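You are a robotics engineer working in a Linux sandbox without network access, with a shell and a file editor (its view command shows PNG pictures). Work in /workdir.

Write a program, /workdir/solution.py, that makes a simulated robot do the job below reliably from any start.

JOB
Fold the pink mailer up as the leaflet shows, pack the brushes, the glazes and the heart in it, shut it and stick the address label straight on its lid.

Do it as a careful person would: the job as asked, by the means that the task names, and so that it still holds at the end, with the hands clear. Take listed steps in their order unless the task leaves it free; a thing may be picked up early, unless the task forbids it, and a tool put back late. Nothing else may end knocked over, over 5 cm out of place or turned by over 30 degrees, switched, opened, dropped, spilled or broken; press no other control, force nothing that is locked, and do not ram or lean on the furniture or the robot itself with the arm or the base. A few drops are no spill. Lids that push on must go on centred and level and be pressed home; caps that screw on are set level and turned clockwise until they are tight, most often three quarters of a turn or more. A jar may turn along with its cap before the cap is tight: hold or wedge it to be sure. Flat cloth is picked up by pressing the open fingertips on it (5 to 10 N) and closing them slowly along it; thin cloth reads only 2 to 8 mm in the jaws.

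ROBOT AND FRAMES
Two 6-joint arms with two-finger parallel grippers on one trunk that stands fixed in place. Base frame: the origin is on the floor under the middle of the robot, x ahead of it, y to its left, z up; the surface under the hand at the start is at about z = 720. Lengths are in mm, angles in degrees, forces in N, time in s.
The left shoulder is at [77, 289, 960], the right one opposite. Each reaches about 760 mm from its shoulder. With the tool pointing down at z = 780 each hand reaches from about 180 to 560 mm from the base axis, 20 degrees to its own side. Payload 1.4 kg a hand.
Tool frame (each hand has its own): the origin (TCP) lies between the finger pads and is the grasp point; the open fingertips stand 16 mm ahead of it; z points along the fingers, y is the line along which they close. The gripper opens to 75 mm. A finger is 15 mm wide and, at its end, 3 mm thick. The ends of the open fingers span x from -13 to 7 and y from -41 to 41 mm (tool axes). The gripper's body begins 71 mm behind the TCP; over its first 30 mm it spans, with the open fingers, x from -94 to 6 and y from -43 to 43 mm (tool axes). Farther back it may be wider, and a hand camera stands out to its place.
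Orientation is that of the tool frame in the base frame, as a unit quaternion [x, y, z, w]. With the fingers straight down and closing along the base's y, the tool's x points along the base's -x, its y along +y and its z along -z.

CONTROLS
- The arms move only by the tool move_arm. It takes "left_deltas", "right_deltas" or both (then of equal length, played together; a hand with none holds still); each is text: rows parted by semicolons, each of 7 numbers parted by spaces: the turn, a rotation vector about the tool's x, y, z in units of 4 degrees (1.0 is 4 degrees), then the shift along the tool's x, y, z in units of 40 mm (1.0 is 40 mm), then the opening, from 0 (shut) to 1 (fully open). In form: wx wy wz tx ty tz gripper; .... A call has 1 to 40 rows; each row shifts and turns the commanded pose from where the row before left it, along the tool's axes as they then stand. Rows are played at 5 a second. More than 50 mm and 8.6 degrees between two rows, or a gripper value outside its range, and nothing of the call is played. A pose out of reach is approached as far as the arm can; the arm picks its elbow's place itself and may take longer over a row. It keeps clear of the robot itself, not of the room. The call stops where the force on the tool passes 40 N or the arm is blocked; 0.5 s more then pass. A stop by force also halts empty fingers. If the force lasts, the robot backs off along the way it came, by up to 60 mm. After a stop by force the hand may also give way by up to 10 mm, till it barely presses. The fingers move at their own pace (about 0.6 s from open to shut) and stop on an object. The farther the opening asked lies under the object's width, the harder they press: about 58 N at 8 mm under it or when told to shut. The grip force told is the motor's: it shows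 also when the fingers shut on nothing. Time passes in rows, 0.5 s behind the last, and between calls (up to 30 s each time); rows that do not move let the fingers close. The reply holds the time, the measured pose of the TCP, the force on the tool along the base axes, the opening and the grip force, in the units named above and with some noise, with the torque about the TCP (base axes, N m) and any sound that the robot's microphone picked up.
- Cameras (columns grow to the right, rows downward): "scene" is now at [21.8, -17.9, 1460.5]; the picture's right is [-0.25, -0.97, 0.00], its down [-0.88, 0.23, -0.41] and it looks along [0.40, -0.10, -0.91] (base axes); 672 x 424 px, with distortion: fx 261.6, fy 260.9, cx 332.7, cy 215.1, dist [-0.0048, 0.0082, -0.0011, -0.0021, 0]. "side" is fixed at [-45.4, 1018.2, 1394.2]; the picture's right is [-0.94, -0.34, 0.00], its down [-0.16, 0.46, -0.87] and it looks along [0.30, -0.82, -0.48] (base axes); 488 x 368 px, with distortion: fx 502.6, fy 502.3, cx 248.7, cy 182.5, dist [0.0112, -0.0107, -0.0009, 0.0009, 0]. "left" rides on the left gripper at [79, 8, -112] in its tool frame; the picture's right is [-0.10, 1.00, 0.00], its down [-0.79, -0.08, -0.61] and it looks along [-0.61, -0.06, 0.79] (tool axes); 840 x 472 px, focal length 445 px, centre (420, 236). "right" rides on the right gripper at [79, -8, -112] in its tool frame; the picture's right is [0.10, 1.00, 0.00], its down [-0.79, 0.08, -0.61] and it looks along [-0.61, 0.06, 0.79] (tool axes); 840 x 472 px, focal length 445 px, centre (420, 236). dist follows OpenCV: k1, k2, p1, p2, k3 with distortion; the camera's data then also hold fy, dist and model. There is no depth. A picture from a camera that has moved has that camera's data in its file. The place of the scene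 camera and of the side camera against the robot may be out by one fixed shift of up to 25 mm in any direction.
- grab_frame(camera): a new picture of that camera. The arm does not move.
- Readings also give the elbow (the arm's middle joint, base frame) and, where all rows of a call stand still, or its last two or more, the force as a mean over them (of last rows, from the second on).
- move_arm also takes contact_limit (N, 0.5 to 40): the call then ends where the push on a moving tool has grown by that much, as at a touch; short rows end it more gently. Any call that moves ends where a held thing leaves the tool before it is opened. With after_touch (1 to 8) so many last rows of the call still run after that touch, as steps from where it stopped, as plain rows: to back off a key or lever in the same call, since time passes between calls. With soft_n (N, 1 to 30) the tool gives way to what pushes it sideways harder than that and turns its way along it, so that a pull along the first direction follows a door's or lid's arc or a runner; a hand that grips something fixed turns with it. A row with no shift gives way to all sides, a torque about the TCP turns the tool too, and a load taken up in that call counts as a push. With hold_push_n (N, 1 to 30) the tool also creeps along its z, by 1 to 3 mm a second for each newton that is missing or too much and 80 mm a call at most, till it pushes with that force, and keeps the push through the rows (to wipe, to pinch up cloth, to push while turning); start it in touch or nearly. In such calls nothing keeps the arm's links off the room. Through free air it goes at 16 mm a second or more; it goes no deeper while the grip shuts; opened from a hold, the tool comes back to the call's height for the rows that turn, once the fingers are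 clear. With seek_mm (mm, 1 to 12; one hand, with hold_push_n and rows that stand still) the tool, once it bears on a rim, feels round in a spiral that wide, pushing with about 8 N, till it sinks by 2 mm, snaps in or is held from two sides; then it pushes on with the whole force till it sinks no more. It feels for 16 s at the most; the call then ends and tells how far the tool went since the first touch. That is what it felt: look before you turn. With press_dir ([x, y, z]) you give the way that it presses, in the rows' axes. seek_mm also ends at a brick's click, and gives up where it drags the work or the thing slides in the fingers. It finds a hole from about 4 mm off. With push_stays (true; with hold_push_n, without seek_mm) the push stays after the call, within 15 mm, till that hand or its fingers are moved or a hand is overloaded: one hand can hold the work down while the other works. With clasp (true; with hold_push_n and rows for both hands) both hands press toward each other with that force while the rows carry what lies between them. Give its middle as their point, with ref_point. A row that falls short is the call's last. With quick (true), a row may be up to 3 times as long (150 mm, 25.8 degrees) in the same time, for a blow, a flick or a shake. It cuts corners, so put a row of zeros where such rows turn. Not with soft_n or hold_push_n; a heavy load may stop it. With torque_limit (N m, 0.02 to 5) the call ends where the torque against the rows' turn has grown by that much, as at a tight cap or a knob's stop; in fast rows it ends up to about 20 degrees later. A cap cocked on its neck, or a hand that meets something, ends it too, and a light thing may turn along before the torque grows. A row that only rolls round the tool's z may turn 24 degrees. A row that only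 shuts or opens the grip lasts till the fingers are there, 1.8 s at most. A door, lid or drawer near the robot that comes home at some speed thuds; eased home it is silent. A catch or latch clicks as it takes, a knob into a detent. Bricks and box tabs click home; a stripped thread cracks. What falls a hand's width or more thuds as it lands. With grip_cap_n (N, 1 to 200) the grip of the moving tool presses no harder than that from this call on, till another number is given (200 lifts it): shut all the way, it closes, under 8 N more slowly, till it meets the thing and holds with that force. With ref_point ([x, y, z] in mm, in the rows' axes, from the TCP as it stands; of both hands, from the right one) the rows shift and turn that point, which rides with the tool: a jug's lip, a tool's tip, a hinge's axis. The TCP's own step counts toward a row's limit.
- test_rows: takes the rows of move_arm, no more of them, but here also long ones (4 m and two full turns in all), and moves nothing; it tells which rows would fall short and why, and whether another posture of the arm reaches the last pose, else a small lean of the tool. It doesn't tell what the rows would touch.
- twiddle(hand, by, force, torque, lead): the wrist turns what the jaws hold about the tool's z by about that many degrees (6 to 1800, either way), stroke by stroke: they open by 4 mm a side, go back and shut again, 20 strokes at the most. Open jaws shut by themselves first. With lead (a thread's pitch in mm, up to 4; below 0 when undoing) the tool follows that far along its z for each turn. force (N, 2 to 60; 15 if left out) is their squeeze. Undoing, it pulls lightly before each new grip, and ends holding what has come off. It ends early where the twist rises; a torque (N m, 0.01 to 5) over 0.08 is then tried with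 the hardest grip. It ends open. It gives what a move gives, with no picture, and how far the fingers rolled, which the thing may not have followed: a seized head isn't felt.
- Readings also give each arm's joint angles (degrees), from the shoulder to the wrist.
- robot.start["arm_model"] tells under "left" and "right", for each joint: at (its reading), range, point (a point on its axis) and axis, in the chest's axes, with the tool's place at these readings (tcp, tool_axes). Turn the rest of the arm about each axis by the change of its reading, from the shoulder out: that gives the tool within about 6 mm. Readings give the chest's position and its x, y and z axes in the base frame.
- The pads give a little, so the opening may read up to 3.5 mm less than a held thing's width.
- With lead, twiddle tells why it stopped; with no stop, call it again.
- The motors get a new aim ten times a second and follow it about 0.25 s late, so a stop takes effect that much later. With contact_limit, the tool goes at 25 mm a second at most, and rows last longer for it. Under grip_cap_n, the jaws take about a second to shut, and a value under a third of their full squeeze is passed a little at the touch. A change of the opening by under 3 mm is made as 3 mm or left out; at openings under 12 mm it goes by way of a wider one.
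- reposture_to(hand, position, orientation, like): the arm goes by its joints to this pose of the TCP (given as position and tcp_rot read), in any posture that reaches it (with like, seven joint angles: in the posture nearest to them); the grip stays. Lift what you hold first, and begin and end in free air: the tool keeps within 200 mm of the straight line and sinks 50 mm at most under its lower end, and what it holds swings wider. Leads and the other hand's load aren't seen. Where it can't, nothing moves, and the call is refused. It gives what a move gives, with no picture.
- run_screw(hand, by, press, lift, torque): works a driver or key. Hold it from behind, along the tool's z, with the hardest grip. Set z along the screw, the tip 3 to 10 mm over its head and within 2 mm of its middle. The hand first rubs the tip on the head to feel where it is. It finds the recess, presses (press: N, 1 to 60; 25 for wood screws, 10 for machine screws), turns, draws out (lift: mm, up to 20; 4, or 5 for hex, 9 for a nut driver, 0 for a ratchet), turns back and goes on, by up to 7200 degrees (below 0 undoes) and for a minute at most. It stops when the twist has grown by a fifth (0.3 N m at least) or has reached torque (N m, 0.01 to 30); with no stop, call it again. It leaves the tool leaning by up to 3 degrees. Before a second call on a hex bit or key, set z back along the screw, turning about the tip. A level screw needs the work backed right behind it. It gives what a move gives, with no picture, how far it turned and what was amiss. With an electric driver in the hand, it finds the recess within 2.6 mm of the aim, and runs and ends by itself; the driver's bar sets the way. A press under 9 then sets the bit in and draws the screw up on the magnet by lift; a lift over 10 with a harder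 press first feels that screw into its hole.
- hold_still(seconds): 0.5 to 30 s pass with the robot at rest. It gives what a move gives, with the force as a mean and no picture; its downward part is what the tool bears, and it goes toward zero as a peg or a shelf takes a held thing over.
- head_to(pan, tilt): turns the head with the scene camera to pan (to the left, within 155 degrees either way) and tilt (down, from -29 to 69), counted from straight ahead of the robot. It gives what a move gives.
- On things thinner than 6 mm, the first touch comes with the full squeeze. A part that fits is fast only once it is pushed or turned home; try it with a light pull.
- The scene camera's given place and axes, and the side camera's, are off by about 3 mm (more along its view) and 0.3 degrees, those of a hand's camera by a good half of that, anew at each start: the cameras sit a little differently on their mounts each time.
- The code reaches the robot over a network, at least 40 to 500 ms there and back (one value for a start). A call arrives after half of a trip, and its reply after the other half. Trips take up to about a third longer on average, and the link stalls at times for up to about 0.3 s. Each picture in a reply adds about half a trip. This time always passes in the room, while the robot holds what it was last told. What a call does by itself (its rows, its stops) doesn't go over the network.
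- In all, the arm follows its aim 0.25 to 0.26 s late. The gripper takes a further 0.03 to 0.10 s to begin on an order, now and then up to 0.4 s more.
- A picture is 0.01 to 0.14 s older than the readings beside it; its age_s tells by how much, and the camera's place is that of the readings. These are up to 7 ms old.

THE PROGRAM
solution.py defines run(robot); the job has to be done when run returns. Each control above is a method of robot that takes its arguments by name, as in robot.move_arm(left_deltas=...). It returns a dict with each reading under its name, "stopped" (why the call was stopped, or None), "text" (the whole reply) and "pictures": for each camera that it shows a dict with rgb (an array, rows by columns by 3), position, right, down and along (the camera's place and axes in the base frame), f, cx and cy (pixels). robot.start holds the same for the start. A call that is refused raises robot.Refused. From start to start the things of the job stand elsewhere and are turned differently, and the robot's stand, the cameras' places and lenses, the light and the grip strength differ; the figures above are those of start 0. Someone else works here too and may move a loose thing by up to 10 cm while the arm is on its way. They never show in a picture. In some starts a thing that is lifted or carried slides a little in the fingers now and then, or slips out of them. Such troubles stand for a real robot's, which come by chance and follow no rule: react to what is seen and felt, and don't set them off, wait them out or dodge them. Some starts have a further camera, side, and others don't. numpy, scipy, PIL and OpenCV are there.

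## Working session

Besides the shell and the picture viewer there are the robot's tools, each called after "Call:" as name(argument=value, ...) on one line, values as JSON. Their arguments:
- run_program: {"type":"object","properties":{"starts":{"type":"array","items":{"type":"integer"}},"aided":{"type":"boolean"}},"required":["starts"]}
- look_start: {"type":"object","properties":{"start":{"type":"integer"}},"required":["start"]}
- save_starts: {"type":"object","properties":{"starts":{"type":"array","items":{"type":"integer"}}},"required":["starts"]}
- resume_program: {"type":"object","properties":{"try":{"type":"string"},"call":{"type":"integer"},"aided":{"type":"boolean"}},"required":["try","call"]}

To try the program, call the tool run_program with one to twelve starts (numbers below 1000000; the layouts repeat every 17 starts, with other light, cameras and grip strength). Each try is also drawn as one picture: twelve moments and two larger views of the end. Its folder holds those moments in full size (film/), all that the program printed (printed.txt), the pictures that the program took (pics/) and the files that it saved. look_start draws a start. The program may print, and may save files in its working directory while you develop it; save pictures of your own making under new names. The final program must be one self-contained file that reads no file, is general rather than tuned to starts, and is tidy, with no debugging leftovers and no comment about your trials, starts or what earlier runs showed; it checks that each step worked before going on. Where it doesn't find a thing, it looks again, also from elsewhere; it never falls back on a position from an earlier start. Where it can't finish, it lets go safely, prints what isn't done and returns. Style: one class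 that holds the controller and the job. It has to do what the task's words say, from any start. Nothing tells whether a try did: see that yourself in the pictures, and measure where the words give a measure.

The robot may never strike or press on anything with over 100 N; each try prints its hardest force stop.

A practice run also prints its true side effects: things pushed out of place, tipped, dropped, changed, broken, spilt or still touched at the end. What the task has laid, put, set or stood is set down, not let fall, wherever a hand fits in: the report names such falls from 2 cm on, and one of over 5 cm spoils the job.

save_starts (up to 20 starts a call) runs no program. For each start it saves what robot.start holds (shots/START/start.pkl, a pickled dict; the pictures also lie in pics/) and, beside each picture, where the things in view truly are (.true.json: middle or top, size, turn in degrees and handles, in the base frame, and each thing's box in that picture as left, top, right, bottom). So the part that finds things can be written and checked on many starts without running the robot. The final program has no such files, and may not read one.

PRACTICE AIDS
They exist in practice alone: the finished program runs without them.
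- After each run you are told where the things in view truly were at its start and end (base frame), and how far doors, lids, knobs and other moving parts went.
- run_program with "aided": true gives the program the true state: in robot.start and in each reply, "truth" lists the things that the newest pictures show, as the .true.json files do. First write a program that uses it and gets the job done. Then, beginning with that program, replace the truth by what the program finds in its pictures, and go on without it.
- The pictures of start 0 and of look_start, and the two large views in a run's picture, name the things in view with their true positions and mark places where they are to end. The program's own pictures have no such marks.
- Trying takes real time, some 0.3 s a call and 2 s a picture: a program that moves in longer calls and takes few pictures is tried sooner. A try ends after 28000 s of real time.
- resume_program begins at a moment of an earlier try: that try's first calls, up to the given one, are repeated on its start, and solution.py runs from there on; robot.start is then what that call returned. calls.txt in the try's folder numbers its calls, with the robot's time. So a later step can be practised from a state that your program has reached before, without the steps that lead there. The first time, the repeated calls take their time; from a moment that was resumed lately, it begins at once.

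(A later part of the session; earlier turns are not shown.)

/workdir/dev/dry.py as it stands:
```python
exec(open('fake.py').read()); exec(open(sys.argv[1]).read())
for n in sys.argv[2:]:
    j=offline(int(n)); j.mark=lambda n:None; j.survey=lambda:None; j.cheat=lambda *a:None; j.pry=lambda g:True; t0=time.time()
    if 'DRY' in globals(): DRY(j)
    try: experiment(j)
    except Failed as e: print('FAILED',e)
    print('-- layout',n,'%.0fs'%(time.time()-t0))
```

```bash
cd /workdir && wc -l dev/c*.py dev/harness.py dev/dry.py && cat dev/c0_head.py
```

```text
  249 dev/c0_head.py
  122 dev/c1_arm.py
  182 dev/c2_see.py
  100 dev/c3_move.py
  169 dev/c4_plan.py
  362 dev/c5_fold.py
   87 dev/harness.py
    7 dev/dry.py
 1278 total
"""Fold a roll-end mailer, pack it, shut it and label it, with two soft arms and their cameras."""
from types import SimpleNamespace

import cv2
import numpy as np
from scipy.ndimage import map_coordinates
from scipy.spatial.distance import cdist
from scipy.spatial.transform import Rotation

HANDS = ('left', 'right')
OTHER = {'left': 'right', 'right': 'left'}
SIDE = {'left': -1, 'right': 1}     # sign of the mailer's X on each hand's side
TABLE = 720.0                       # height of the table top
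CARD = 2.5                          # thickness of the card
TIP = 16.0                          # the fingertips stand this far ahead of the TCP
PINCH = 56.0                        # the opening with which the fingers come down over a standing panel
DOWN = np.diag([-1.0, 1.0, -1.0])   # tool pointing down, camera toward the robot
STIFFNESS = np.array([80, 80, 80, 10, 10, 10.0])            # of the joints, N m a radian
FRICTION = np.array([0.2, 0.6, 0.48, 0.25, 0.2, 0.22])      # degrees by which the joints trail
# A finger from its tip backward: z, the x of its sloping back, its thickness. Its front is at x = 7.
FINGER = ((16, -4, 2), (8, -11, 3.5), (0, -18, 5), (-9, -27, 7), (-19, -38, 11), (-30, -50, 15),
          (-38, -72, 18), (-46, -95, 21), (-58, -95, 22))


class Failed(Exception):
    """A step of the job could not be done."""


# ---------------------------------------------------------------- geometry

def unit(v):
    v = np.asarray(v, float)
    return v / np.linalg.norm(v)


def turn(vector):
    """Rotation matrix of a rotation vector in degrees."""
    return cv2.Rodrigues(np.radians(np.asarray(vector, float)))[0]


def rx(a):
    return turn([a, 0, 0])


def ry(a):
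    return turn([0, a, 0])


def rz(a):
    return turn([0, 0, a])


def rotvec(R):
    return np.degrees(Rotation.from_matrix(R).as_rotvec())


def pose(p=(0, 0, 0), R=np.eye(3)):
    T = np.eye(4)
    T[:3, :3], T[:3, 3] = R, p
    return T


def inverse(T):
    return pose(-T[:3, :3].T @ T[:3, 3], T[:3, :3].T)


def about(point, R):
    """The motion that turns by R about a point."""
    return pose(point - R @ point, R)


def apply(T, points):
    return np.asarray(points, float) @ T[:3, :3].T + T[:3, 3]


def nudge(v):
    return pose(v[:3], turn(v[3:6]))


def difference(A, B):
    """Shift and turn that lead from pose B to pose A, along the outer axes."""
    return np.r_[A[:3, 3] - B[:3, 3], rotvec(A[:3, :3] @ B[:3, :3].T)]


def blend(A, B, share):
    d = difference(B, A) * share
    return pose(A[:3, 3] + d[:3], turn(d[3:]) @ A[:3, :3])


def between(A, B, step, swing):
    """Poses after A up to B, at most `step` mm and `swing` degrees apart."""
    d = difference(B, A)
    n = int(max(1, np.ceil(np.linalg.norm(d[:3]) / step), np.ceil(np.linalg.norm(d[3:]) / swing)))
    return [blend(A, B, i / n) for i in range(1, n + 1)]


def wrap(angle, period=360.0):
    return (angle + period / 2) % period - period / 2


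def project(cam, T, points):
    """Pixels and depths of points, seen by a camera at pose T."""
    c = (points - T[:3, 3]) @ T[:3, :3]
    depth = np.maximum(c[..., 2], 1.0)
    x, y = c[..., 0] / depth, c[..., 1] / depth
    if cam.dist is not None:
        k1, k2, p1, p2, k3 = cam.dist
        r2 = np.minimum(x * x + y * y, 4.0)
        k = 1 + r2 * (k1 + r2 * (k2 + r2 * k3))
        x, y = (x * k + 2 * p1 * x * y + p2 * (r2 + 2 * x * x),
                y * k + 2 * p2 * x * y + p1 * (r2 + 2 * y * y))
    return np.stack([cam.fx * x + cam.cx, cam.fy * y + cam.cy], -1), c[..., 2]


def sample(image, uv, outside=np.nan):
    return map_coordinates(image, [uv[..., 1], uv[..., 0]], order=1, cval=outside)


def prism(T, outline, low, high):
    """A convex, anticlockwise outline drawn out along the z of a frame."""
    corners = np.array(outline, float)
    edges = np.roll(corners, -1, 0) - corners
    normals = edges[:, ::-1] * [1, -1] / np.linalg.norm(edges, axis=1)[:, None]
    return SimpleNamespace(T=T, normals=normals, limits=(normals * corners).sum(1), low=low, high=high)


def block(T, length, width, low, high):
    return prism(T, np.array([(1, -1), (1, 1), (-1, 1), (-1, -1)]) * [length / 2, width / 2], low, high)


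def distance(solid, points):
    p = (points - solid.T[:3, 3]) @ solid.T[:3, :3]
    across = (p[..., :2] @ solid.normals.T - solid.limits).max(-1)
    up = np.maximum(solid.low - p[..., 2], p[..., 2] - solid.high)
    return np.where((across > 0) & (up > 0), np.hypot(across, up), np.maximum(across, up))


PLATE = block(pose([-20, 0, 0]), 410, 1000, 785, 918)       # the slab that the arms stand on, with their margin


def tilted(forward, leftward, twist):
    """The tool pointing down, twisted about the vertical, its fingers then swung forward and to the left."""
    return turn([leftward, -forward, 0]) @ rz(twist) @ DOWN


def hand_shape(opening):
    """Balls (x, y, z, radius) that cover the hand, in the tool's frame."""
    balls = [(x, s * (opening / 2 + y), z, 0)
             for z, back, thick in FINGER for x in np.linspace(back, 7, 2 + int(-back / 24))
             for s in (-1, 1) for y in (0, thick)]
    balls += [(x, y, -62, 6) for x in (-89, -45, 0) for y in (-44, 44)]
    balls += [(x, y, -84, 15) for x in (-79, -44, -9) for y in (-28, 0, 28)]
    balls += [(-44, 0, -118, 34), (-44, 0, -142, 34), (10, 0, -122, 16), (45, 0, -125, 18), (76, 0, -122, 26)]
    return np.array(balls, float)


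SHUT_TIP = np.array([(x, s * np.interp(-z, -np.array(FINGER)[:, 0], np.array(FINGER)[:, 2]), z)
                     for z in np.arange(TIP, -46, -2) for s in (-1, 1)
                     for x in (7, np.interp(-z, -np.array(FINGER)[:, 0], np.array(FINGER)[:, 1]))])


# ---------------------------------------------------------------- the mailer
# Its frame: origin on the table under the middle of the floor, X to the right, Y toward the lid.

def make_panels():
    """Each panel: parent, a point on its crease, the crease's direction, outline in the flat blank."""
    def whole(half):
        return half + [(-x, y) for x, y in half[::-1]]

    panels = {
        'floor': (None, (0, 0), (1, 0), whole([(98.2, -59), (98.2, 59)])),
        'front': ('floor', (0, -59), (-1, 0),
                  whole([(4, -111.5), (9, -115.5), (11, -121.9), (95, -121.9), (95, -59)])),
        'back': ('floor', (0, 59), (1, 0), whole([(95, 59), (95, 122)])),
        'lid': ('back', (0, 122), (1, 0), whole([(87.7, 122), (87.7, 236.5)])),
        'flap': ('lid', (0, 236.5), (1, 0),
                 whole([(82.7, 236.5), (82.7, 273), (80, 283), (72, 291.3), (61, 294.2)])),
    }
    ear = [(95, 62), (146, 62), (150, 66), (150, 104), (124, 118.3), (95, 120)]
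    for hand, s in SIDE.items():
        for name, parent, x, outline in (
                ('front ear', 'front', 95, [(x, -y) for x, y in ear[::-1]]),
                ('back ear', 'back', 95, ear),
                ('outer', 'floor', 98.2, [(98.2, -60.5), (161.2, -60.5), (161.2, 60.5), (98.2, 60.5)]),
                ('top', hand + ' outer', 161.2,
                 [(161.2, -56.7), (168.2, -56.4), (168.2, 56.4), (161.2, 56.7)]),
                ('inner', hand + ' top', 168.2,
                 [(168.2, -56.4), (229.3, -53.5), (229.3, 53.5), (168.2, 56.4)]),
                ('wing', 'lid', 87.7, [(87.7, 124), (97, 126.3), (105, 130), (115, 138), (128.3, 152.7),
                                       (141.1, 174.5), (141.1, 212), (87.7, 230.5)])):
            panels[f'{hand} {name}'] = (parent, (s * x, 0), (0, -s), [(s * u, v) for u, v in outline][::s])
    return panels


def rim_points(outline, spacing=4.0):
    """Points along an anticlockwise outline, with their outward normals."""
    points, normals = [], []
    corners = np.array(outline, float)
    for a, b in zip(corners, np.roll(corners, -1, 0)):
        length = np.linalg.norm(b - a)
        d = (b - a) / length
        for t in np.linspace(2, length - 2, int(length / spacing)):
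            points.append([*(a + d * t), CARD / 2])
            normals.append([d[1], -d[0], 0])
    return np.array(points), np.array(normals)


PANELS = make_panels()
CREASES = [name for name in PANELS if name != 'floor']
HULLS = {name: prism(None, cv2.convexHull(np.float32(panel[3]))[:, 0], 0, CARD) for name, panel in PANELS.items()}
RIMS = {name: rim_points(panel[3]) for name, panel in PANELS.items()}


def crease_frame(name):
    """A frame on a panel's crease in the flat blank: x along the crease, y across the panel."""
    _, point, axis, _ = PANELS[name]
    return pose([*point, CARD / 2], rz(np.degrees(np.arctan2(axis[1], axis[0]))))


def spring(name, angle):
    """The torque in N mm with which a crease resists being bent this far for the first time."""
    length = np.ptp(apply(inverse(crease_frame(name)), [(*p, 0) for p in PANELS[name][3]])[:, 0])
    return 0.017 * length * (8.4 + 0.4 * angle)


def panel_poses(angles):
    """For each panel the motion that takes it from the flat blank to its place at these crease angles."""
    poses = {'floor': np.eye(4)}
    for name in CREASES:
        parent, point, axis, _ = PANELS[name]
        R = turn(np.array([*axis, 0]) * angles.get(name, 0.0))
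        poses[name] = poses[parent] @ about(np.array([*point, CARD / 2]), R)
    return poses


# ---------------------------------------------------------------- what is estimated
# One Gaussian estimate holds the mailer's place and creases and the errors of the cameras and arms.

BOX = slice(0, 3)
FOLDS = slice(3, 3 + len(CREASES))
ERRORS = {'scene': slice(FOLDS.stop, FOLDS.stop + 6),
          'left': slice(FOLDS.stop + 6, FOLDS.stop + 26),
          'right': slice(FOLDS.stop + 26, FOLDS.stop + 46)}
STATES = ERRORS['right'].stop
SCENE_SPREAD = [12, 12, 15, 0.3, 0.3, 0.3]
# An arm's errors: six joint offsets, shift and tilt of its base, the camera's mount, sag of the wrist.
ARM_SPREAD = [0.7, 0.8, 0.6, 3, 2.5, 3, 9, 4, 2, 0.5, 0.6, 1.5, 1.5, 2.5, 0.2, 0.2, 0.2, 0.02, 0.2, 0.4]
SHOT_SPREAD = [0.4, 0.4, 0.4, 0.08, 0.08, 0.08]     # what differs from one picture to the next
```

```bash
cd /workdir && cat dev/c1_arm.py dev/c3_move.py
```

```text
class Packer:
    """The controller of the two arms, and the job."""

    def __init__(self, robot):
        self.robot = robot
        self.random = np.random.default_rng(0)
        self.things = {}
        self.arms = {hand: self.read_model(robot.start, hand) for hand in HANDS}
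        self.take(robot.start)
        self.x = np.zeros(STATES)
        spread = np.zeros(STATES)
        spread[ERRORS['scene']] = SCENE_SPREAD
        for hand in HANDS:
            spread[ERRORS[hand]] = ARM_SPREAD
        self.P = np.diag(np.maximum(spread, 0.01) ** 2)
        for hand, arm in self.arms.items():
            arm.grip = min(1.0, arm.opening / 75)
            self.resync(hand)

    # ------------------------------------------------------------ kinematics

    @staticmethod
    def read_model(start, hand):
        """The arm's measures, from its joints as they stand when all of them read zero."""
        model, used = start['arm_model'][hand], [0, 1, 3, 4, 5, 6]
        T, p = pose(start['chest position']), []
        for i in used:
            p.append(apply(T, model['point'][i]))
            T = T @ about(np.array(model['point'][i]), turn(unit(model['axis'][i]) * -model['at'][i]))
        tcp, fore = apply(T, model['tcp']), p[3] - p[2]
        return SimpleNamespace(
            limits=np.array(model['range'])[used], base=np.r_[p[0][:2], p[1][2]],
            links=np.array([p[1][0] - p[0][0], p[2][2] - p[1][2], np.linalg.norm(fore), p[5][2] - p[3][2]]),
            bend=np.arctan2(-fore[0], fore[2]), wrist=np.array([p[5][0] - tcp[0], 0, -abs(tcp[1] - p[4][1])]),
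            q=None, way=np.zeros(6), cargo=np.zeros((0, 4)))

    def take(self, reply):
        """Keeps the readings of a reply."""
        self.reply = reply
        for hand, arm in self.arms.items():
            q = np.array(reply[hand + '_joint angles'])[[0, 1, 3, 4, 5, 6]]
            if arm.q is not None:
                arm.way = np.where(np.abs(q - arm.q) > 0.25, np.sign(q - arm.q), arm.way)
            arm.q = q
            arm.read = pose(reply[hand + '_position'], Rotation.from_quat(reply[hand + '_tcp_rot']).as_matrix())
            arm.opening = reply[hand + '_opening']
            arm.force = np.array(reply[hand + '_contact_force'])

    def chain(self, hand, q):
        """The tool's pose and the joints' places and axes, for one or many sets of joint angles."""
        arm, s = self.arms[hand], SIDE[hand]
        a = np.moveaxis(np.radians(q), -1, 0)[..., None]
        up, sin, cos = np.array([0, 0, 1.0]), np.sin(a), np.cos(a)
        out, side = cos[0] * [1, 0, 0] + sin[0] * [0, s, 0], cos[0] * [0, s, 0] - sin[0] * [1, 0, 0]
        points = [arm.base + 0 * out, arm.base + arm.links[0] * out]
        for length, pitch in zip(arm.links[1:], (a[1], a[1] + a[2] - arm.bend, a[1] + a[2] + a[3])):
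            link, across = np.sin(pitch) * out + np.cos(pitch) * up, np.cos(pitch) * out - np.sin(pitch) * up
            points.append(points[-1] + length * link)
        z = sin[4] * link + cos[4] * side
        x = cos[5] * across - sin[5] * (cos[4] * link - sin[4] * side)
        T = np.zeros(z.shape[:-1] + (4, 4))
        T[..., :3, :3] = np.stack([x, np.cross(z, x), z], -1)
        T[..., :3, 3], T[..., 3, 3] = points[-1] - T[..., :3, :3] @ arm.wrist, 1
        return T, np.stack(points + points[-1:], -2), s * np.stack([up + 0 * z, side, side, side, across, z], -2)

    def solve(self, hand, T):
        """Joint angles for one or many poses, and how many degrees are left to the nearest limit."""
        arm, mirror = self.arms[hand], np.array([1, SIDE[hand], 1])
        w = (T[..., :3, 3] + T[..., :3, :3] @ arm.wrist - arm.base) * mirror
        q1 = np.arctan2(w[..., 1], w[..., 0])
        (xo, xs, xu), (zo, zs, zu) = [
            (v[..., 0] * np.cos(q1) + v[..., 1] * np.sin(q1), v[..., 1] * np.cos(q1) - v[..., 0] * np.sin(q1), v[..., 2])
            for v in (T[..., :3, 0] * mirror, T[..., :3, 2] * mirror)]
        q5, pitch = np.arccos(np.clip(zs, -1, 1)), np.arctan2(zo, zu) % (2 * np.pi)
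        sin, cos = np.sin(pitch), np.cos(pitch)
        q6 = np.arctan2(xs * np.sin(q5) - (xo * sin + xu * cos) * zs, xo * cos - xu * sin)
        offset, upper, fore, last = arm.links
        r, h = np.hypot(w[..., 0], w[..., 1]) - offset - last * sin, w[..., 2] - last * cos
        span = (r * r + h * h - upper ** 2 - fore ** 2) / (2 * upper * fore)
        elbow = np.arccos(np.clip(span, -1, 1))
        q2 = np.arctan2(r, h) - np.arctan2(fore * np.sin(elbow), upper + fore * np.cos(elbow))
        q = np.degrees(np.stack([q1, q2, elbow + arm.bend, pitch - q2 - elbow - arm.bend, q5, q6], -1))
        margin = np.minimum(q - arm.limits[:, 0], arm.limits[:, 1] - q).min(-1)
        return q, np.minimum(margin, (0.97 - span) * 100)

    def load(self, hand, q):
        """Roughly the torques of the arm's own weight about its joints, in N m."""
        T, p, axes = self.chain(hand, q)
        torque = np.zeros(6)
        for centre, mass, last in (((p[1] + p[2]) / 2, 1.4, 2), ((p[2] + p[3]) / 2, 1.0, 3),
                                   (p[4] - 40 * SIDE[hand] * axes[4], 0.8, 4), (apply(T, [-44, 0, -100]), 0.7, 6)):
            moment = np.cross(centre - p[:last], [0, 0, -0.00981 * mass])
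            torque[:last] += (moment * axes[:last]).sum(1)
        return torque - [0, 10, 5, 0.5, 0, 0]

    def flaws(self, hand, errors, load, way=0.0):
        """How the arm's base truly stands, and what the joints truly have beyond their readings."""
        sag = load * [0, 0.035 + errors[17], 0, 0.7 + errors[18], 0.4 + errors[19], 0]
        play = way * np.array([0.11, 0.03, 0, 0.01, 0.05, 0.04])
        tilt = turn([errors[9] - 0.35 * SIDE[hand], errors[10] - 1.0, 0])
        return pose(errors[6:9]) @ about(self.arms[hand].base - [0, 0, 41], tilt), errors[:6] + sag - play

    def offset(self, hand, q, errors=None, way=0.0, load=None):
        """The motion that leads from where the tool is read to where it truly is."""
        base, more = self.flaws(hand, self.x[ERRORS[hand]] if errors is None else errors,
                                self.load(hand, q) if load is None else load, way)
        true, read = self.chain(hand, np.array([q + more, q]))[0]
        return base @ true @ inverse(read)

    def tool(self, hand):
        """The best estimate of where the tool truly is."""
        arm = self.arms[hand]
        return self.offset(hand, arm.q, way=arm.way) @ arm.read

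    def joints_for(self, hand, goal):
        """Joint readings at which the tool truly is at the goal, and the margin to the limits."""
        errors = self.x[ERRORS[hand]]
        q, margin = self.solve(hand, inverse(self.flaws(hand, errors, np.zeros(6))[0]) @ goal)
        q = q - self.flaws(hand, errors, self.load(hand, q - errors[:6]))[1]
        return q, self.solve(hand, self.chain(hand, q)[0])[1] if margin > -3 else margin

    # ------------------------------------------------------------ motion

    def resync(self, hand):
        """Takes the place where the arm stands as its aim."""
        arm = self.arms[hand]
        arm.command, arm.goal, arm.aim = arm.read, self.tool(hand), arm.q.copy()
        arm.trim, arm.drag, arm.push, arm.bearing = np.zeros(6), np.zeros(6), np.zeros(3), np.array([1.5, 0, TIP])

    def command_for(self, hand, q, push):
        """The pose to command so that the joints come to q and the fingertips push with a force."""
        arm = self.arms[hand]
        arm.drag = np.clip(arm.drag + (q - arm.aim) * 4, -1, 1)
        arm.aim, arm.push = q, push
        T, points, axes = self.chain(hand, q)
        torque = (np.cross(apply(T, arm.bearing) - points, push) * axes).sum(1) / 1000
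        return self.chain(hand, q + arm.trim + arm.drag * FRICTION + np.degrees(torque / STIFFNESS))[0]

    def drive(self, aims, grips=None, pushes=None, ramp=False, **options):
        """Leads the arms through lists of joint angles; all begin and end together."""
        count = max(max(len(qs), int(np.linalg.norm((pushes or {}).get(hand, 0) - self.arms[hand].push) / 3.5) * (hand in (pushes or {})))
                    for hand, qs in aims.items())
        commands, openings = {}, {}
        for hand, qs in aims.items():
            arm = self.arms[hand]
            qs = np.array([arm.aim, *qs])
            qs = np.array([np.interp(np.linspace(0, 1, count + 1), np.linspace(0, 1, len(qs)), q) for q in qs.T]).T
            push = np.linspace(arm.push, (pushes or {}).get(hand, arm.push), count + 1)
            commands[hand] = [self.command_for(hand, q, force) for q, force in zip(qs[1:], push[1:])]
            grip = (grips or {}).get(hand, arm.grip)
            openings[hand], arm.grip = np.linspace(arm.grip if ramp else grip, grip, count + 1)[1:], grip
        rows = {hand: [] for hand in aims}
        for k in range(count):
            parts = max(len(between(self.arms[hand].command, commands[hand][k], 45, 8)) for hand in aims)
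            for hand in aims:
                arm = self.arms[hand]
                for part in range(parts, 0, -1):
                    command = blend(arm.command, commands[hand][k], 1 / part)
                    D, arm.command = inverse(arm.command) @ command, command
                    row = (*rotvec(D[:3, :3]) / 4, *D[:3, 3] / 40, openings[hand][k])
                    rows[hand].append(' '.join(f'{v:.5f}' for v in row))
        return all(self.send({hand: r[k:k + 40] for hand, r in rows.items()}, **options)
                   for k in range(0, len(next(iter(rows.values()))), 40))

    def send(self, rows, firm=True, **options):
        self.take(self.robot.move_arm(**{hand + '_deltas': '; '.join(r) for hand, r in rows.items()}, **options))
        if self.reply['stopped'] or 'out of reach' in self.reply['text']:
            for hand in rows:
                self.resync(hand)
            if firm:
                raise Failed('an arm was stopped: ' + str(self.reply['stopped'] or 'out of reach'))
            return False
        return True

    def play(self, paths, grips=None, pushes=None, step=15.0, swing=4.0, **options):
        """Leads hands straight from pose to pose."""
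        aims = {}
        for hand, path in paths.items():
            goals = [self.arms[hand].goal]
            for T in path:
                goals += between(goals[-1], T, step, swing)
            aims[hand], margins = zip(*[self.joints_for(hand, T) for T in goals[1:]])
            if min(margins) < -0.5:
                raise Failed(f'the {hand} arm cannot reach {goals[-1][:3, 3].round()}')
        for hand, path in paths.items():
            self.arms[hand].goal = path[-1]
        return self.drive(aims, grips, pushes, **options)

    def move(self, hand, *path, opening=None, push=None, **options):
        """Moves one hand. Where card that springs out of the jaws cuts the move short, it is taken up again."""
        arm = self.arms[hand]
        path, push = path or [arm.goal], np.array(arm.push if push is None else push, float)
        for _ in range(4):
            if self.play({hand: path}, None if opening is None else {hand: opening / 75}, {hand: push}, **options):
                return True
            if 'left the tool' not in self.reply['text']:
                break
            path = path[-1:]
        return False

    def miss(self, hand):
        """How far the fingertips are from their goal, in the mailer's axes."""
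        return self.box()[:3, :3].T @ (apply(self.tool(hand), [0, 0, TIP]) - apply(self.arms[hand].goal, [0, 0, TIP]))

    def settle(self, *hands, within=1.0, tries=3):
        """Takes out what friction, sag and light loads leave between the hands and their goals."""
        for _ in range(tries):
            aims = {}
            for hand in hands:
                arm = self.arms[hand]
                if np.linalg.norm(self.miss(hand)) > within:
                    arm.aim = self.joints_for(hand, arm.goal)[0]
                    short = arm.aim - arm.q
                    turned = (np.abs(short) > 0.12) & (short * arm.drag < 0)
                    arm.trim = np.clip(arm.trim + np.where(turned, 0, short), -2.5, 2.5)
                    arm.drag = np.where(turned, np.sign(short), arm.drag)
                    aims[hand] = [arm.aim]
            if not aims:
                return
            self.drive(aims)
```

```bash
cd /workdir && cat dev/c4_plan.py dev/harness.py dev/dry.py dev/mk.sh
```

```text
    # ------------------------------------------------------------ planning

    def balls(self, hand, q, opening):
        """Centres and radii of balls that cover a hand and its forearm, and their z in the tool's frame."""
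        T, p, axes = self.chain(hand, q)
        shape = np.vstack([hand_shape(opening), self.arms[hand].cargo])
        centres = shape[:, :3] @ np.swapaxes(T[..., :3, :3], -1, -2) + T[..., None, :3, 3]
        motor = p[..., 4, :] - 40 * SIDE[hand] * axes[..., 4, :]
        arm = [p[..., 4, :], motor, *np.linspace(p[..., 3, :], p[..., 2, :], 6)]
        return (np.concatenate([centres, np.stack(arm, -2)], -2), np.r_[shape[:, 3], 36, 34, 42, 38, 38, 40, 44, 50],
                np.r_[shape[:, 2], np.full(len(arm), -200)])

    def true_joints(self, hand, T):
        """The joint angles that an arm without errors would need for true poses, and the margin left."""
        errors = self.x[ERRORS[hand]]
        base, more = self.flaws(hand, errors, np.array([0, -5, -1, -0.5, 0, 0]))
        q, margin = self.solve(hand, inverse(base) @ T)
        limits = self.arms[hand].limits + more[:, None]
        return q, np.minimum(margin + 3, np.minimum(q - limits[:, 0], limits[:, 1] - q).min(-1))

    def occupied(self, hand, poses, opening):
        """Balls (x, y, z, radius) that cover a hand at true poses."""
        centres, radii, _ = self.balls(hand, self.true_joints(hand, np.array(poses))[0], opening)
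        centres = apply(self.flaws(hand, self.x[ERRORS[hand]], np.zeros(6))[0], centres)
        return np.concatenate([np.c_[c, radii] for c in centres])

    def clearance(self, hand, q, opening, folds=None, touch=False, ignore=(), avoid=None):
        """How freely a hand stands at these joint angles: 0 is in touch, 1 and more is ample room.

        With `touch` the fingertips may touch the mailer ('card') or the table too ('all').
        `avoid` holds the balls of the other arm.
        """
        centres, radii, z = self.balls(hand, q, opening)
        centres = apply(self.flaws(hand, self.x[ERRORS[hand]], np.zeros(6))[0], centres)
        wanted = np.clip(2 + 0.11 * (TIP - z), 2 if touch else 5, 14)
        gap = centres[..., 2] - TABLE
        box = (folds or {}).get('box', self.box())
        for name, T in panel_poses({**self.angles(), **(folds or {})}).items():
            if name not in ignore:
                HULLS[name].T = box @ T
                gap = np.minimum(gap, distance(HULLS[name], centres))
        if touch:
            gap[..., z > 5] = 99 if touch == 'all' else centres[..., z > 5, 2] - TABLE
        for name, solid in {**self.things, 'plate': PLATE}.items():
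            if name not in ignore:
                gap = np.minimum(gap, distance(solid, centres))
        if avoid is None:
            other = HANDS[1 - HANDS.index(hand)]
            avoid = self.occupied(other, [self.arms[other].goal], self.arms[other].grip * 75)
        near = np.flatnonzero(((avoid[:, :3] + avoid[:, 3:] + 95 > centres.min((0, 1)))
                               & (avoid[:, :3] - avoid[:, 3:] - 95 < centres.max((0, 1)))).all(1))
        for part in np.array_split(near, 1 + len(near) // 100) if len(near) else ():
            apart = cdist(centres.reshape(-1, 3), avoid[part, :3]) - avoid[part, 3]
            gap = np.minimum(gap, apart.min(1).reshape(gap.shape) - 28)
        return ((gap - radii) / wanted).min(-1)

    def choose(self, hand, plan, ranges, stages, merit=None, avoid=None, start=None, least=0.15):
        """The values for which a plan's poses are in reach and have the most room.

        `plan` turns values into one pose for each stage. A range is (lowest, preferred, highest).
        A stage holds the arguments of `clearance`. `merit` rates values on the same scale as room.
        """
        low, liked, high = np.array(ranges, float).T
        span = np.maximum(high - low, 1e-6)
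        values = low + span * self.random.random((100 * len(low), len(low)))
        values[0] = liked if start is None else start
        kept = []
        for spread in np.geomspace(0.2, 0.015, 2 * len(low)):
            q, margin = self.true_joints(hand, np.array([plan(*v) for v in values]))
            jump = np.abs(np.diff(q, axis=1)).max((1, 2), initial=0)
            room = np.minimum(margin.min(1) / 8, (100 - jump) / 8)
            if merit:
                room = np.minimum(room, [merit(*v) for v in values])
            worth = np.argsort(-room)[:150]
            room[np.setdiff1d(np.arange(len(room)), worth)] = -99
            for k, stage in enumerate(stages):
                room[worth] = np.minimum(room[worth], self.clearance(hand, q[worth, k], avoid=avoid, **stage))
            score = np.minimum(room, 1 + 0.03 * np.minimum(room, 3)) - 0.8 * (((values - liked) / span) ** 2).sum(1)
            kept = sorted(kept + list(zip(score, room, values.tolist())), reverse=True)[:5]
            values = np.array([v for _, _, v in kept]).repeat(12, 0)
            values = np.clip(values + spread * span * self.random.normal(size=values.shape), low, high)
        self.room = kept[0][1]
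        if self.room < least:
            raise Failed(f'there is no room for the {hand} hand')
        return kept[0][2]

    def go(self, hand, T, opening=None):
        """Takes a hand to a true pose by a way that is clear."""
        arm = self.arms[hand]
        openings = {arm.grip * 75, arm.grip * 75 if opening is None else opening}
        ends = self.true_joints(hand, np.array([arm.goal, T]))[0]

        def steps(poses):
            qs, margins = self.true_joints(hand, np.array(poses))
            way = [qs[:1]]
            for a, b in zip(qs, qs[1:]):
                way.append(np.linspace(a, b, 2 + int(np.abs((b - a) * [1, 1, 1, 0.6, 0.5, 0.3]).max() / 1.5))[1:])
            return np.concatenate(way), margins[1:-1].min(initial=99)

        def room(qs):
            return np.min([self.clearance(hand, qs, o) for o in openings], 0)

        def routes():
            yield []
            for lift in (40, 90, 160):
                up = pose([0, 0, lift])
                yield from ([up @ T], [up @ arm.goal], [up @ arm.goal, up @ T])
            back = pose([0, 0, -50])
            for via in ([], [self.rest_pose(hand)]):
                yield from (via + [T @ back], [arm.goal @ back] + via, [arm.goal @ back] + via + [T @ back])
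            for _ in range(120):
                a, b = (nudge(np.r_[self.random.normal(0, 45, 3), self.random.normal(0, 8, 3)]) for _ in 'ab')
                up = pose([0, 0, self.random.uniform(0, 120)])
                yield [up @ arm.goal @ a, up @ T @ b]

        enough, best = min(0.9, room(ends).min() - 0.1), (-99, None)
        for via in routes():
            qs, margin = steps([arm.goal, *via, T])
            if margin > 4:
                best = max(best, (room(qs).min(), qs), key=lambda found: found[0])
                if best[0] >= enough:
                    break
        if best[0] < min(0.1, enough):
            raise Failed(f'there is no clear way for the {hand} hand')
        base = self.flaws(hand, self.x[ERRORS[hand]], np.zeros(6))[0]
        goals = base @ self.chain(hand, best[1][2:-1:2])[0]
        arm.goal, arm.trim = T, arm.trim * 0.5
        self.drive({hand: [self.joints_for(hand, G)[0] for G in (*goals, T)]},
                   None if opening is None else {hand: opening / 75})

    @staticmethod
    def rest_pose(hand):
        return pose([300, -SIDE[hand] * 420, 950], DOWN)

    def rest(self, *hands):
        for hand in hands:
            self.go(hand, self.rest_pose(hand))

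    def look(self, hand, point, way, far=(120, 160, 280), slack=25):
        """A picture of a point by a hand's camera, taken about along a direction."""
        heading, lean = np.degrees(np.arctan2(way[1], way[0])), np.degrees(np.arctan2(np.hypot(*way[:2]), -way[2]))

        def plan(heading, lean, roll, far):
            return [pose(point, rz(heading) @ tilted(lean, 0, 0) @ rz(roll)) @ pose([0, 0, -far], ry(25)) @ pose([-79, 0, 112])]

        ranges = [heading + np.array([-slack, 0, slack]), lean + np.array([-slack, 0, slack]), (-180, 0, 180), far]
        self.go(hand, plan(*self.choose(hand, plan, ranges, [dict(opening=75)], least=0.5))[0], 75)
        return self.shot(hand)

    def survey(self):
        """Finds the blank, and measures the errors of both arms against it."""
        self.play({hand: [self.rest_pose(hand)] for hand in HANDS}, step=40, swing=7)
        cam = self.shot('scene')
        score, place = self.search_blank(cam)
        for i, spread in enumerate((30, 30, 4)):
            self.assume(i, place[i], spread)
        self.track([cam])
        for hand in HANDS:
            centre = apply(self.box(), [0, 30, 0])
            heading = np.degrees(np.arctan2(*(centre - self.arms[hand].base)[1::-1]))
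            for swing, lean, roll, back in ((0, 15, 0, 170), (-25, 35, 50, 180), (25, 35, -50, 180), (0, 5, 0, 130)):
                def plan(lean, back):
                    return [pose(centre, rz(heading + swing) @ tilted(lean, 0, 0) @ rz(roll)) @ pose([0, 0, -back])]

                values = self.choose(hand, plan, [(0, lean, 65), (120, back, 300)], [dict(opening=75)])
                self.go(hand, plan(*values)[0], 75)
                self.track([self.shot(hand)])
            self.rest(hand)

import pickle, os, glob, json, time as _time
np.set_printoptions(precision=1, suppress=True, linewidth=190)
SHORT = {'front wall': 'F', 'back wall': 'B', 'lid': 'L', 'tuck flap': 'T', 'left front ear': 'lfe', 'left back ear': 'lbe', 'right front ear': 'rfe', 'right back ear': 'rbe',
         'left outer wall': 'lo', 'left wall top': 'lt', 'left inner wall': 'li', 'right outer wall': 'ro', 'right wall top': 'rt', 'right inner wall': 'ri', 'left lid wing': 'lw', 'right lid wing': 'rw'}
LONG = {'F': 'front', 'B': 'back', 'L': 'lid', 'T': 'flap', 'lfe': 'left front ear', 'lbe': 'left back ear', 'rfe': 'right front ear', 'rbe': 'right back ear', 'lo': 'left outer', 'lt': 'left top', 'li': 'left inner',
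        'ro': 'right outer', 'rt': 'right top', 'ri': 'right inner', 'lw': 'left wing', 'rw': 'right wing'}
class Counter:
    def __init__(s, robot, n=0): s.r, s.n, s.start, s.Refused, s.truth, s.extra = robot, n, robot.start, robot.Refused, {}, []
    def __getattr__(s, k):
        def f(**kw):
            r = getattr(s.r, k)(**kw); s.n += 1
            if r.get('truth'): s.truth.update({t['name']: t for t in r['truth']})
            if k != 'grab_frame' and k != 'test_rows':
                ex = [l for l in r['text'].split('\n') if l and not l.startswith(('left_', 'right_', 'chest', 'head', 'time', 'left joints', 'right joints'))]
                ex = [l[:75] for l in ex if not l.startswith('stops so far')]
                if ex: print('  !%d' % s.n, ex)
            return r
        return f
class Dev(Packer):
    LOGQ = []
    def send(self, rows, **o):
        return super().send(rows, **o)
    def truth(self):
        T = self.robot.truth; out = []
        for k, v in SHORT.items():
            t = T.get('pink mailer ' + k)
            if t and abs(t['now']) > 1.5: out.append('%s%d' % (v, t['now']))
        m = T.get('pink mailer')
        return (('box%s y%d t%d ' % ([int(v) for v in m['centre']], m['yaw'], m['tilt'])) if m else '') + ' '.join(out)
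    def say(self, tag, *hands):
        s = '#%d %s ' % (self.robot.n, tag)
        for h in hands:
            a = self.arms[h]; s += '%s miss%s F%s o%.0f ' % (h[0], self.miss(h), (self.box()[:3, :3].T @ a.force).round().astype(int), a.opening)
        t = self.truth().split(); old = getattr(self, 'told', []); self.told = t
        if t[:5] == old[:5]: t = t[5:]
        print(s + '| ' + ' '.join(w for w in t if w not in old[5:]))
    def mark(self, name):
        d = {k: v for k, v in self.__dict__.items() if k not in ('robot', 'reply')}
        d['true0'] = getattr(self, 'true0', None)
        pickle.dump((self.robot.n, self.reply['time'], d), open('ck_%s.pkl' % name, 'wb')); print('MARK', name, 'call', self.robot.n)
    @classmethod
    def make(cls, robot, ck=None):
        if ck is None: return cls(Counter(robot))
        n, t, d = pickle.load(open(ck, 'rb')); j = cls.__new__(cls); j.__dict__.update(d); j.robot = Counter(robot, n); j.reply = robot.start
        return j
    def cheat(self, box=False):
        T = self.robot.truth
        for k, v in SHORT.items():
            t = T.get('pink mailer ' + k)
            if t: self.expect({LONG[v]: t['now']}, 0.5)
        for n in ('goods board', 'label feeder', 'brushes', 'glazes', 'heart'):
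            if n in T:
                t = T[n]; self.things[n] = block(pose([*t['centre'][:2], 0], rz(t['yaw'])), *t['size'][:2], *t['foot_top_z'])
        if box:
            t = T['pink mailer']
            for i, v in enumerate((*t['centre'][:2], t['yaw'])): self.assume(i, v, 1)
    def note(self, *a): print(*[np.array(v) if isinstance(v, list) else v for v in a], 'room %.2f' % self.room)
    def choose(self, hand, plan, ranges, stages, merit=None, avoid=None, start=None, least=0.15):
        v = super().choose(hand, plan, ranges, stages, merit, avoid, start, -1e9)
        if merit and merit(*v) < 0.9: print('  merit %.2f' % merit(*v))
        if self.room < max(least, getattr(self, 'WHY', 0)): self.why(hand, plan(*v), stages, avoid, v)
        if self.room < least: raise Failed('no room ' + hand)
        return v
    def why(self, hand, poses, stages, avoid, v):
        q, m = self.true_joints(hand, np.array(poses)); out = []
        for k, st in enumerate(stages):
            c = self.clearance(hand, q[k:k + 1], avoid=avoid, **st)[0]; s = '%d:' % k
            if m[k] < 6: s += ' lim%.0f %s' % (m[k], q[k].astype(int))
            if c < 0.7:
                s += ' c%.1f' % c
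                for n in [*PANELS, *self.things, 'plate']:
                    if self.clearance(hand, q[k:k + 1], avoid=avoid, **{**st, 'ignore': [*st.get('ignore', ()), n]})[0] > c + 0.01: s += ' ' + n; break
                else: s += ' arm' if self.clearance(hand, q[k:k + 1], avoid=np.array([[0, 0, 9e3, 1.]]), **st)[0] > c + 0.01 else ' table?'
            if len(s) > 3: out.append(s)
        print('  why', hand, np.array(v), 'room %.2f' % self.room, '; '.join(out))
    def ang(self, short):
        k = [k for k, v in SHORT.items() if v == short][0]; return self.robot.truth['pink mailer ' + k]['now']
    def snap(self, *names):
        return [self.robot.grab_frame(camera=n) for n in names]
    def done(self): pickle.dump(Dev.LOGQ, open('logq.pkl', 'wb'))
def run(robot):
    j = Dev.make(robot, CK)
    try: experiment(j)
    except Failed as e:
        import traceback; print('FAILED', e, [(f.name, f.lineno) for f in traceback.extract_tb(e.__traceback__)][1:], 'room', getattr(j, 'room', None)); j.snap('scene'); print(j.truth())
    finally: j.done()
exec(open('fake.py').read()); exec(open(sys.argv[1]).read())
for n in sys.argv[2:]:
    j=offline(int(n)); j.mark=lambda n:None; j.survey=lambda:None; j.cheat=lambda *a:None; j.pry=lambda g:True; t0=time.time()
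    if 'DRY' in globals(): DRY(j)
    try: experiment(j)
    except Failed as e: print('FAILED',e)
    print('-- layout',n,'%.0fs'%(time.time()-t0))
#!/bin/bash
cd /workdir/dev; cat c[0-9]_*.py harness.py $1 > ../solution.py; python3 -m py_compile ../solution.py
```

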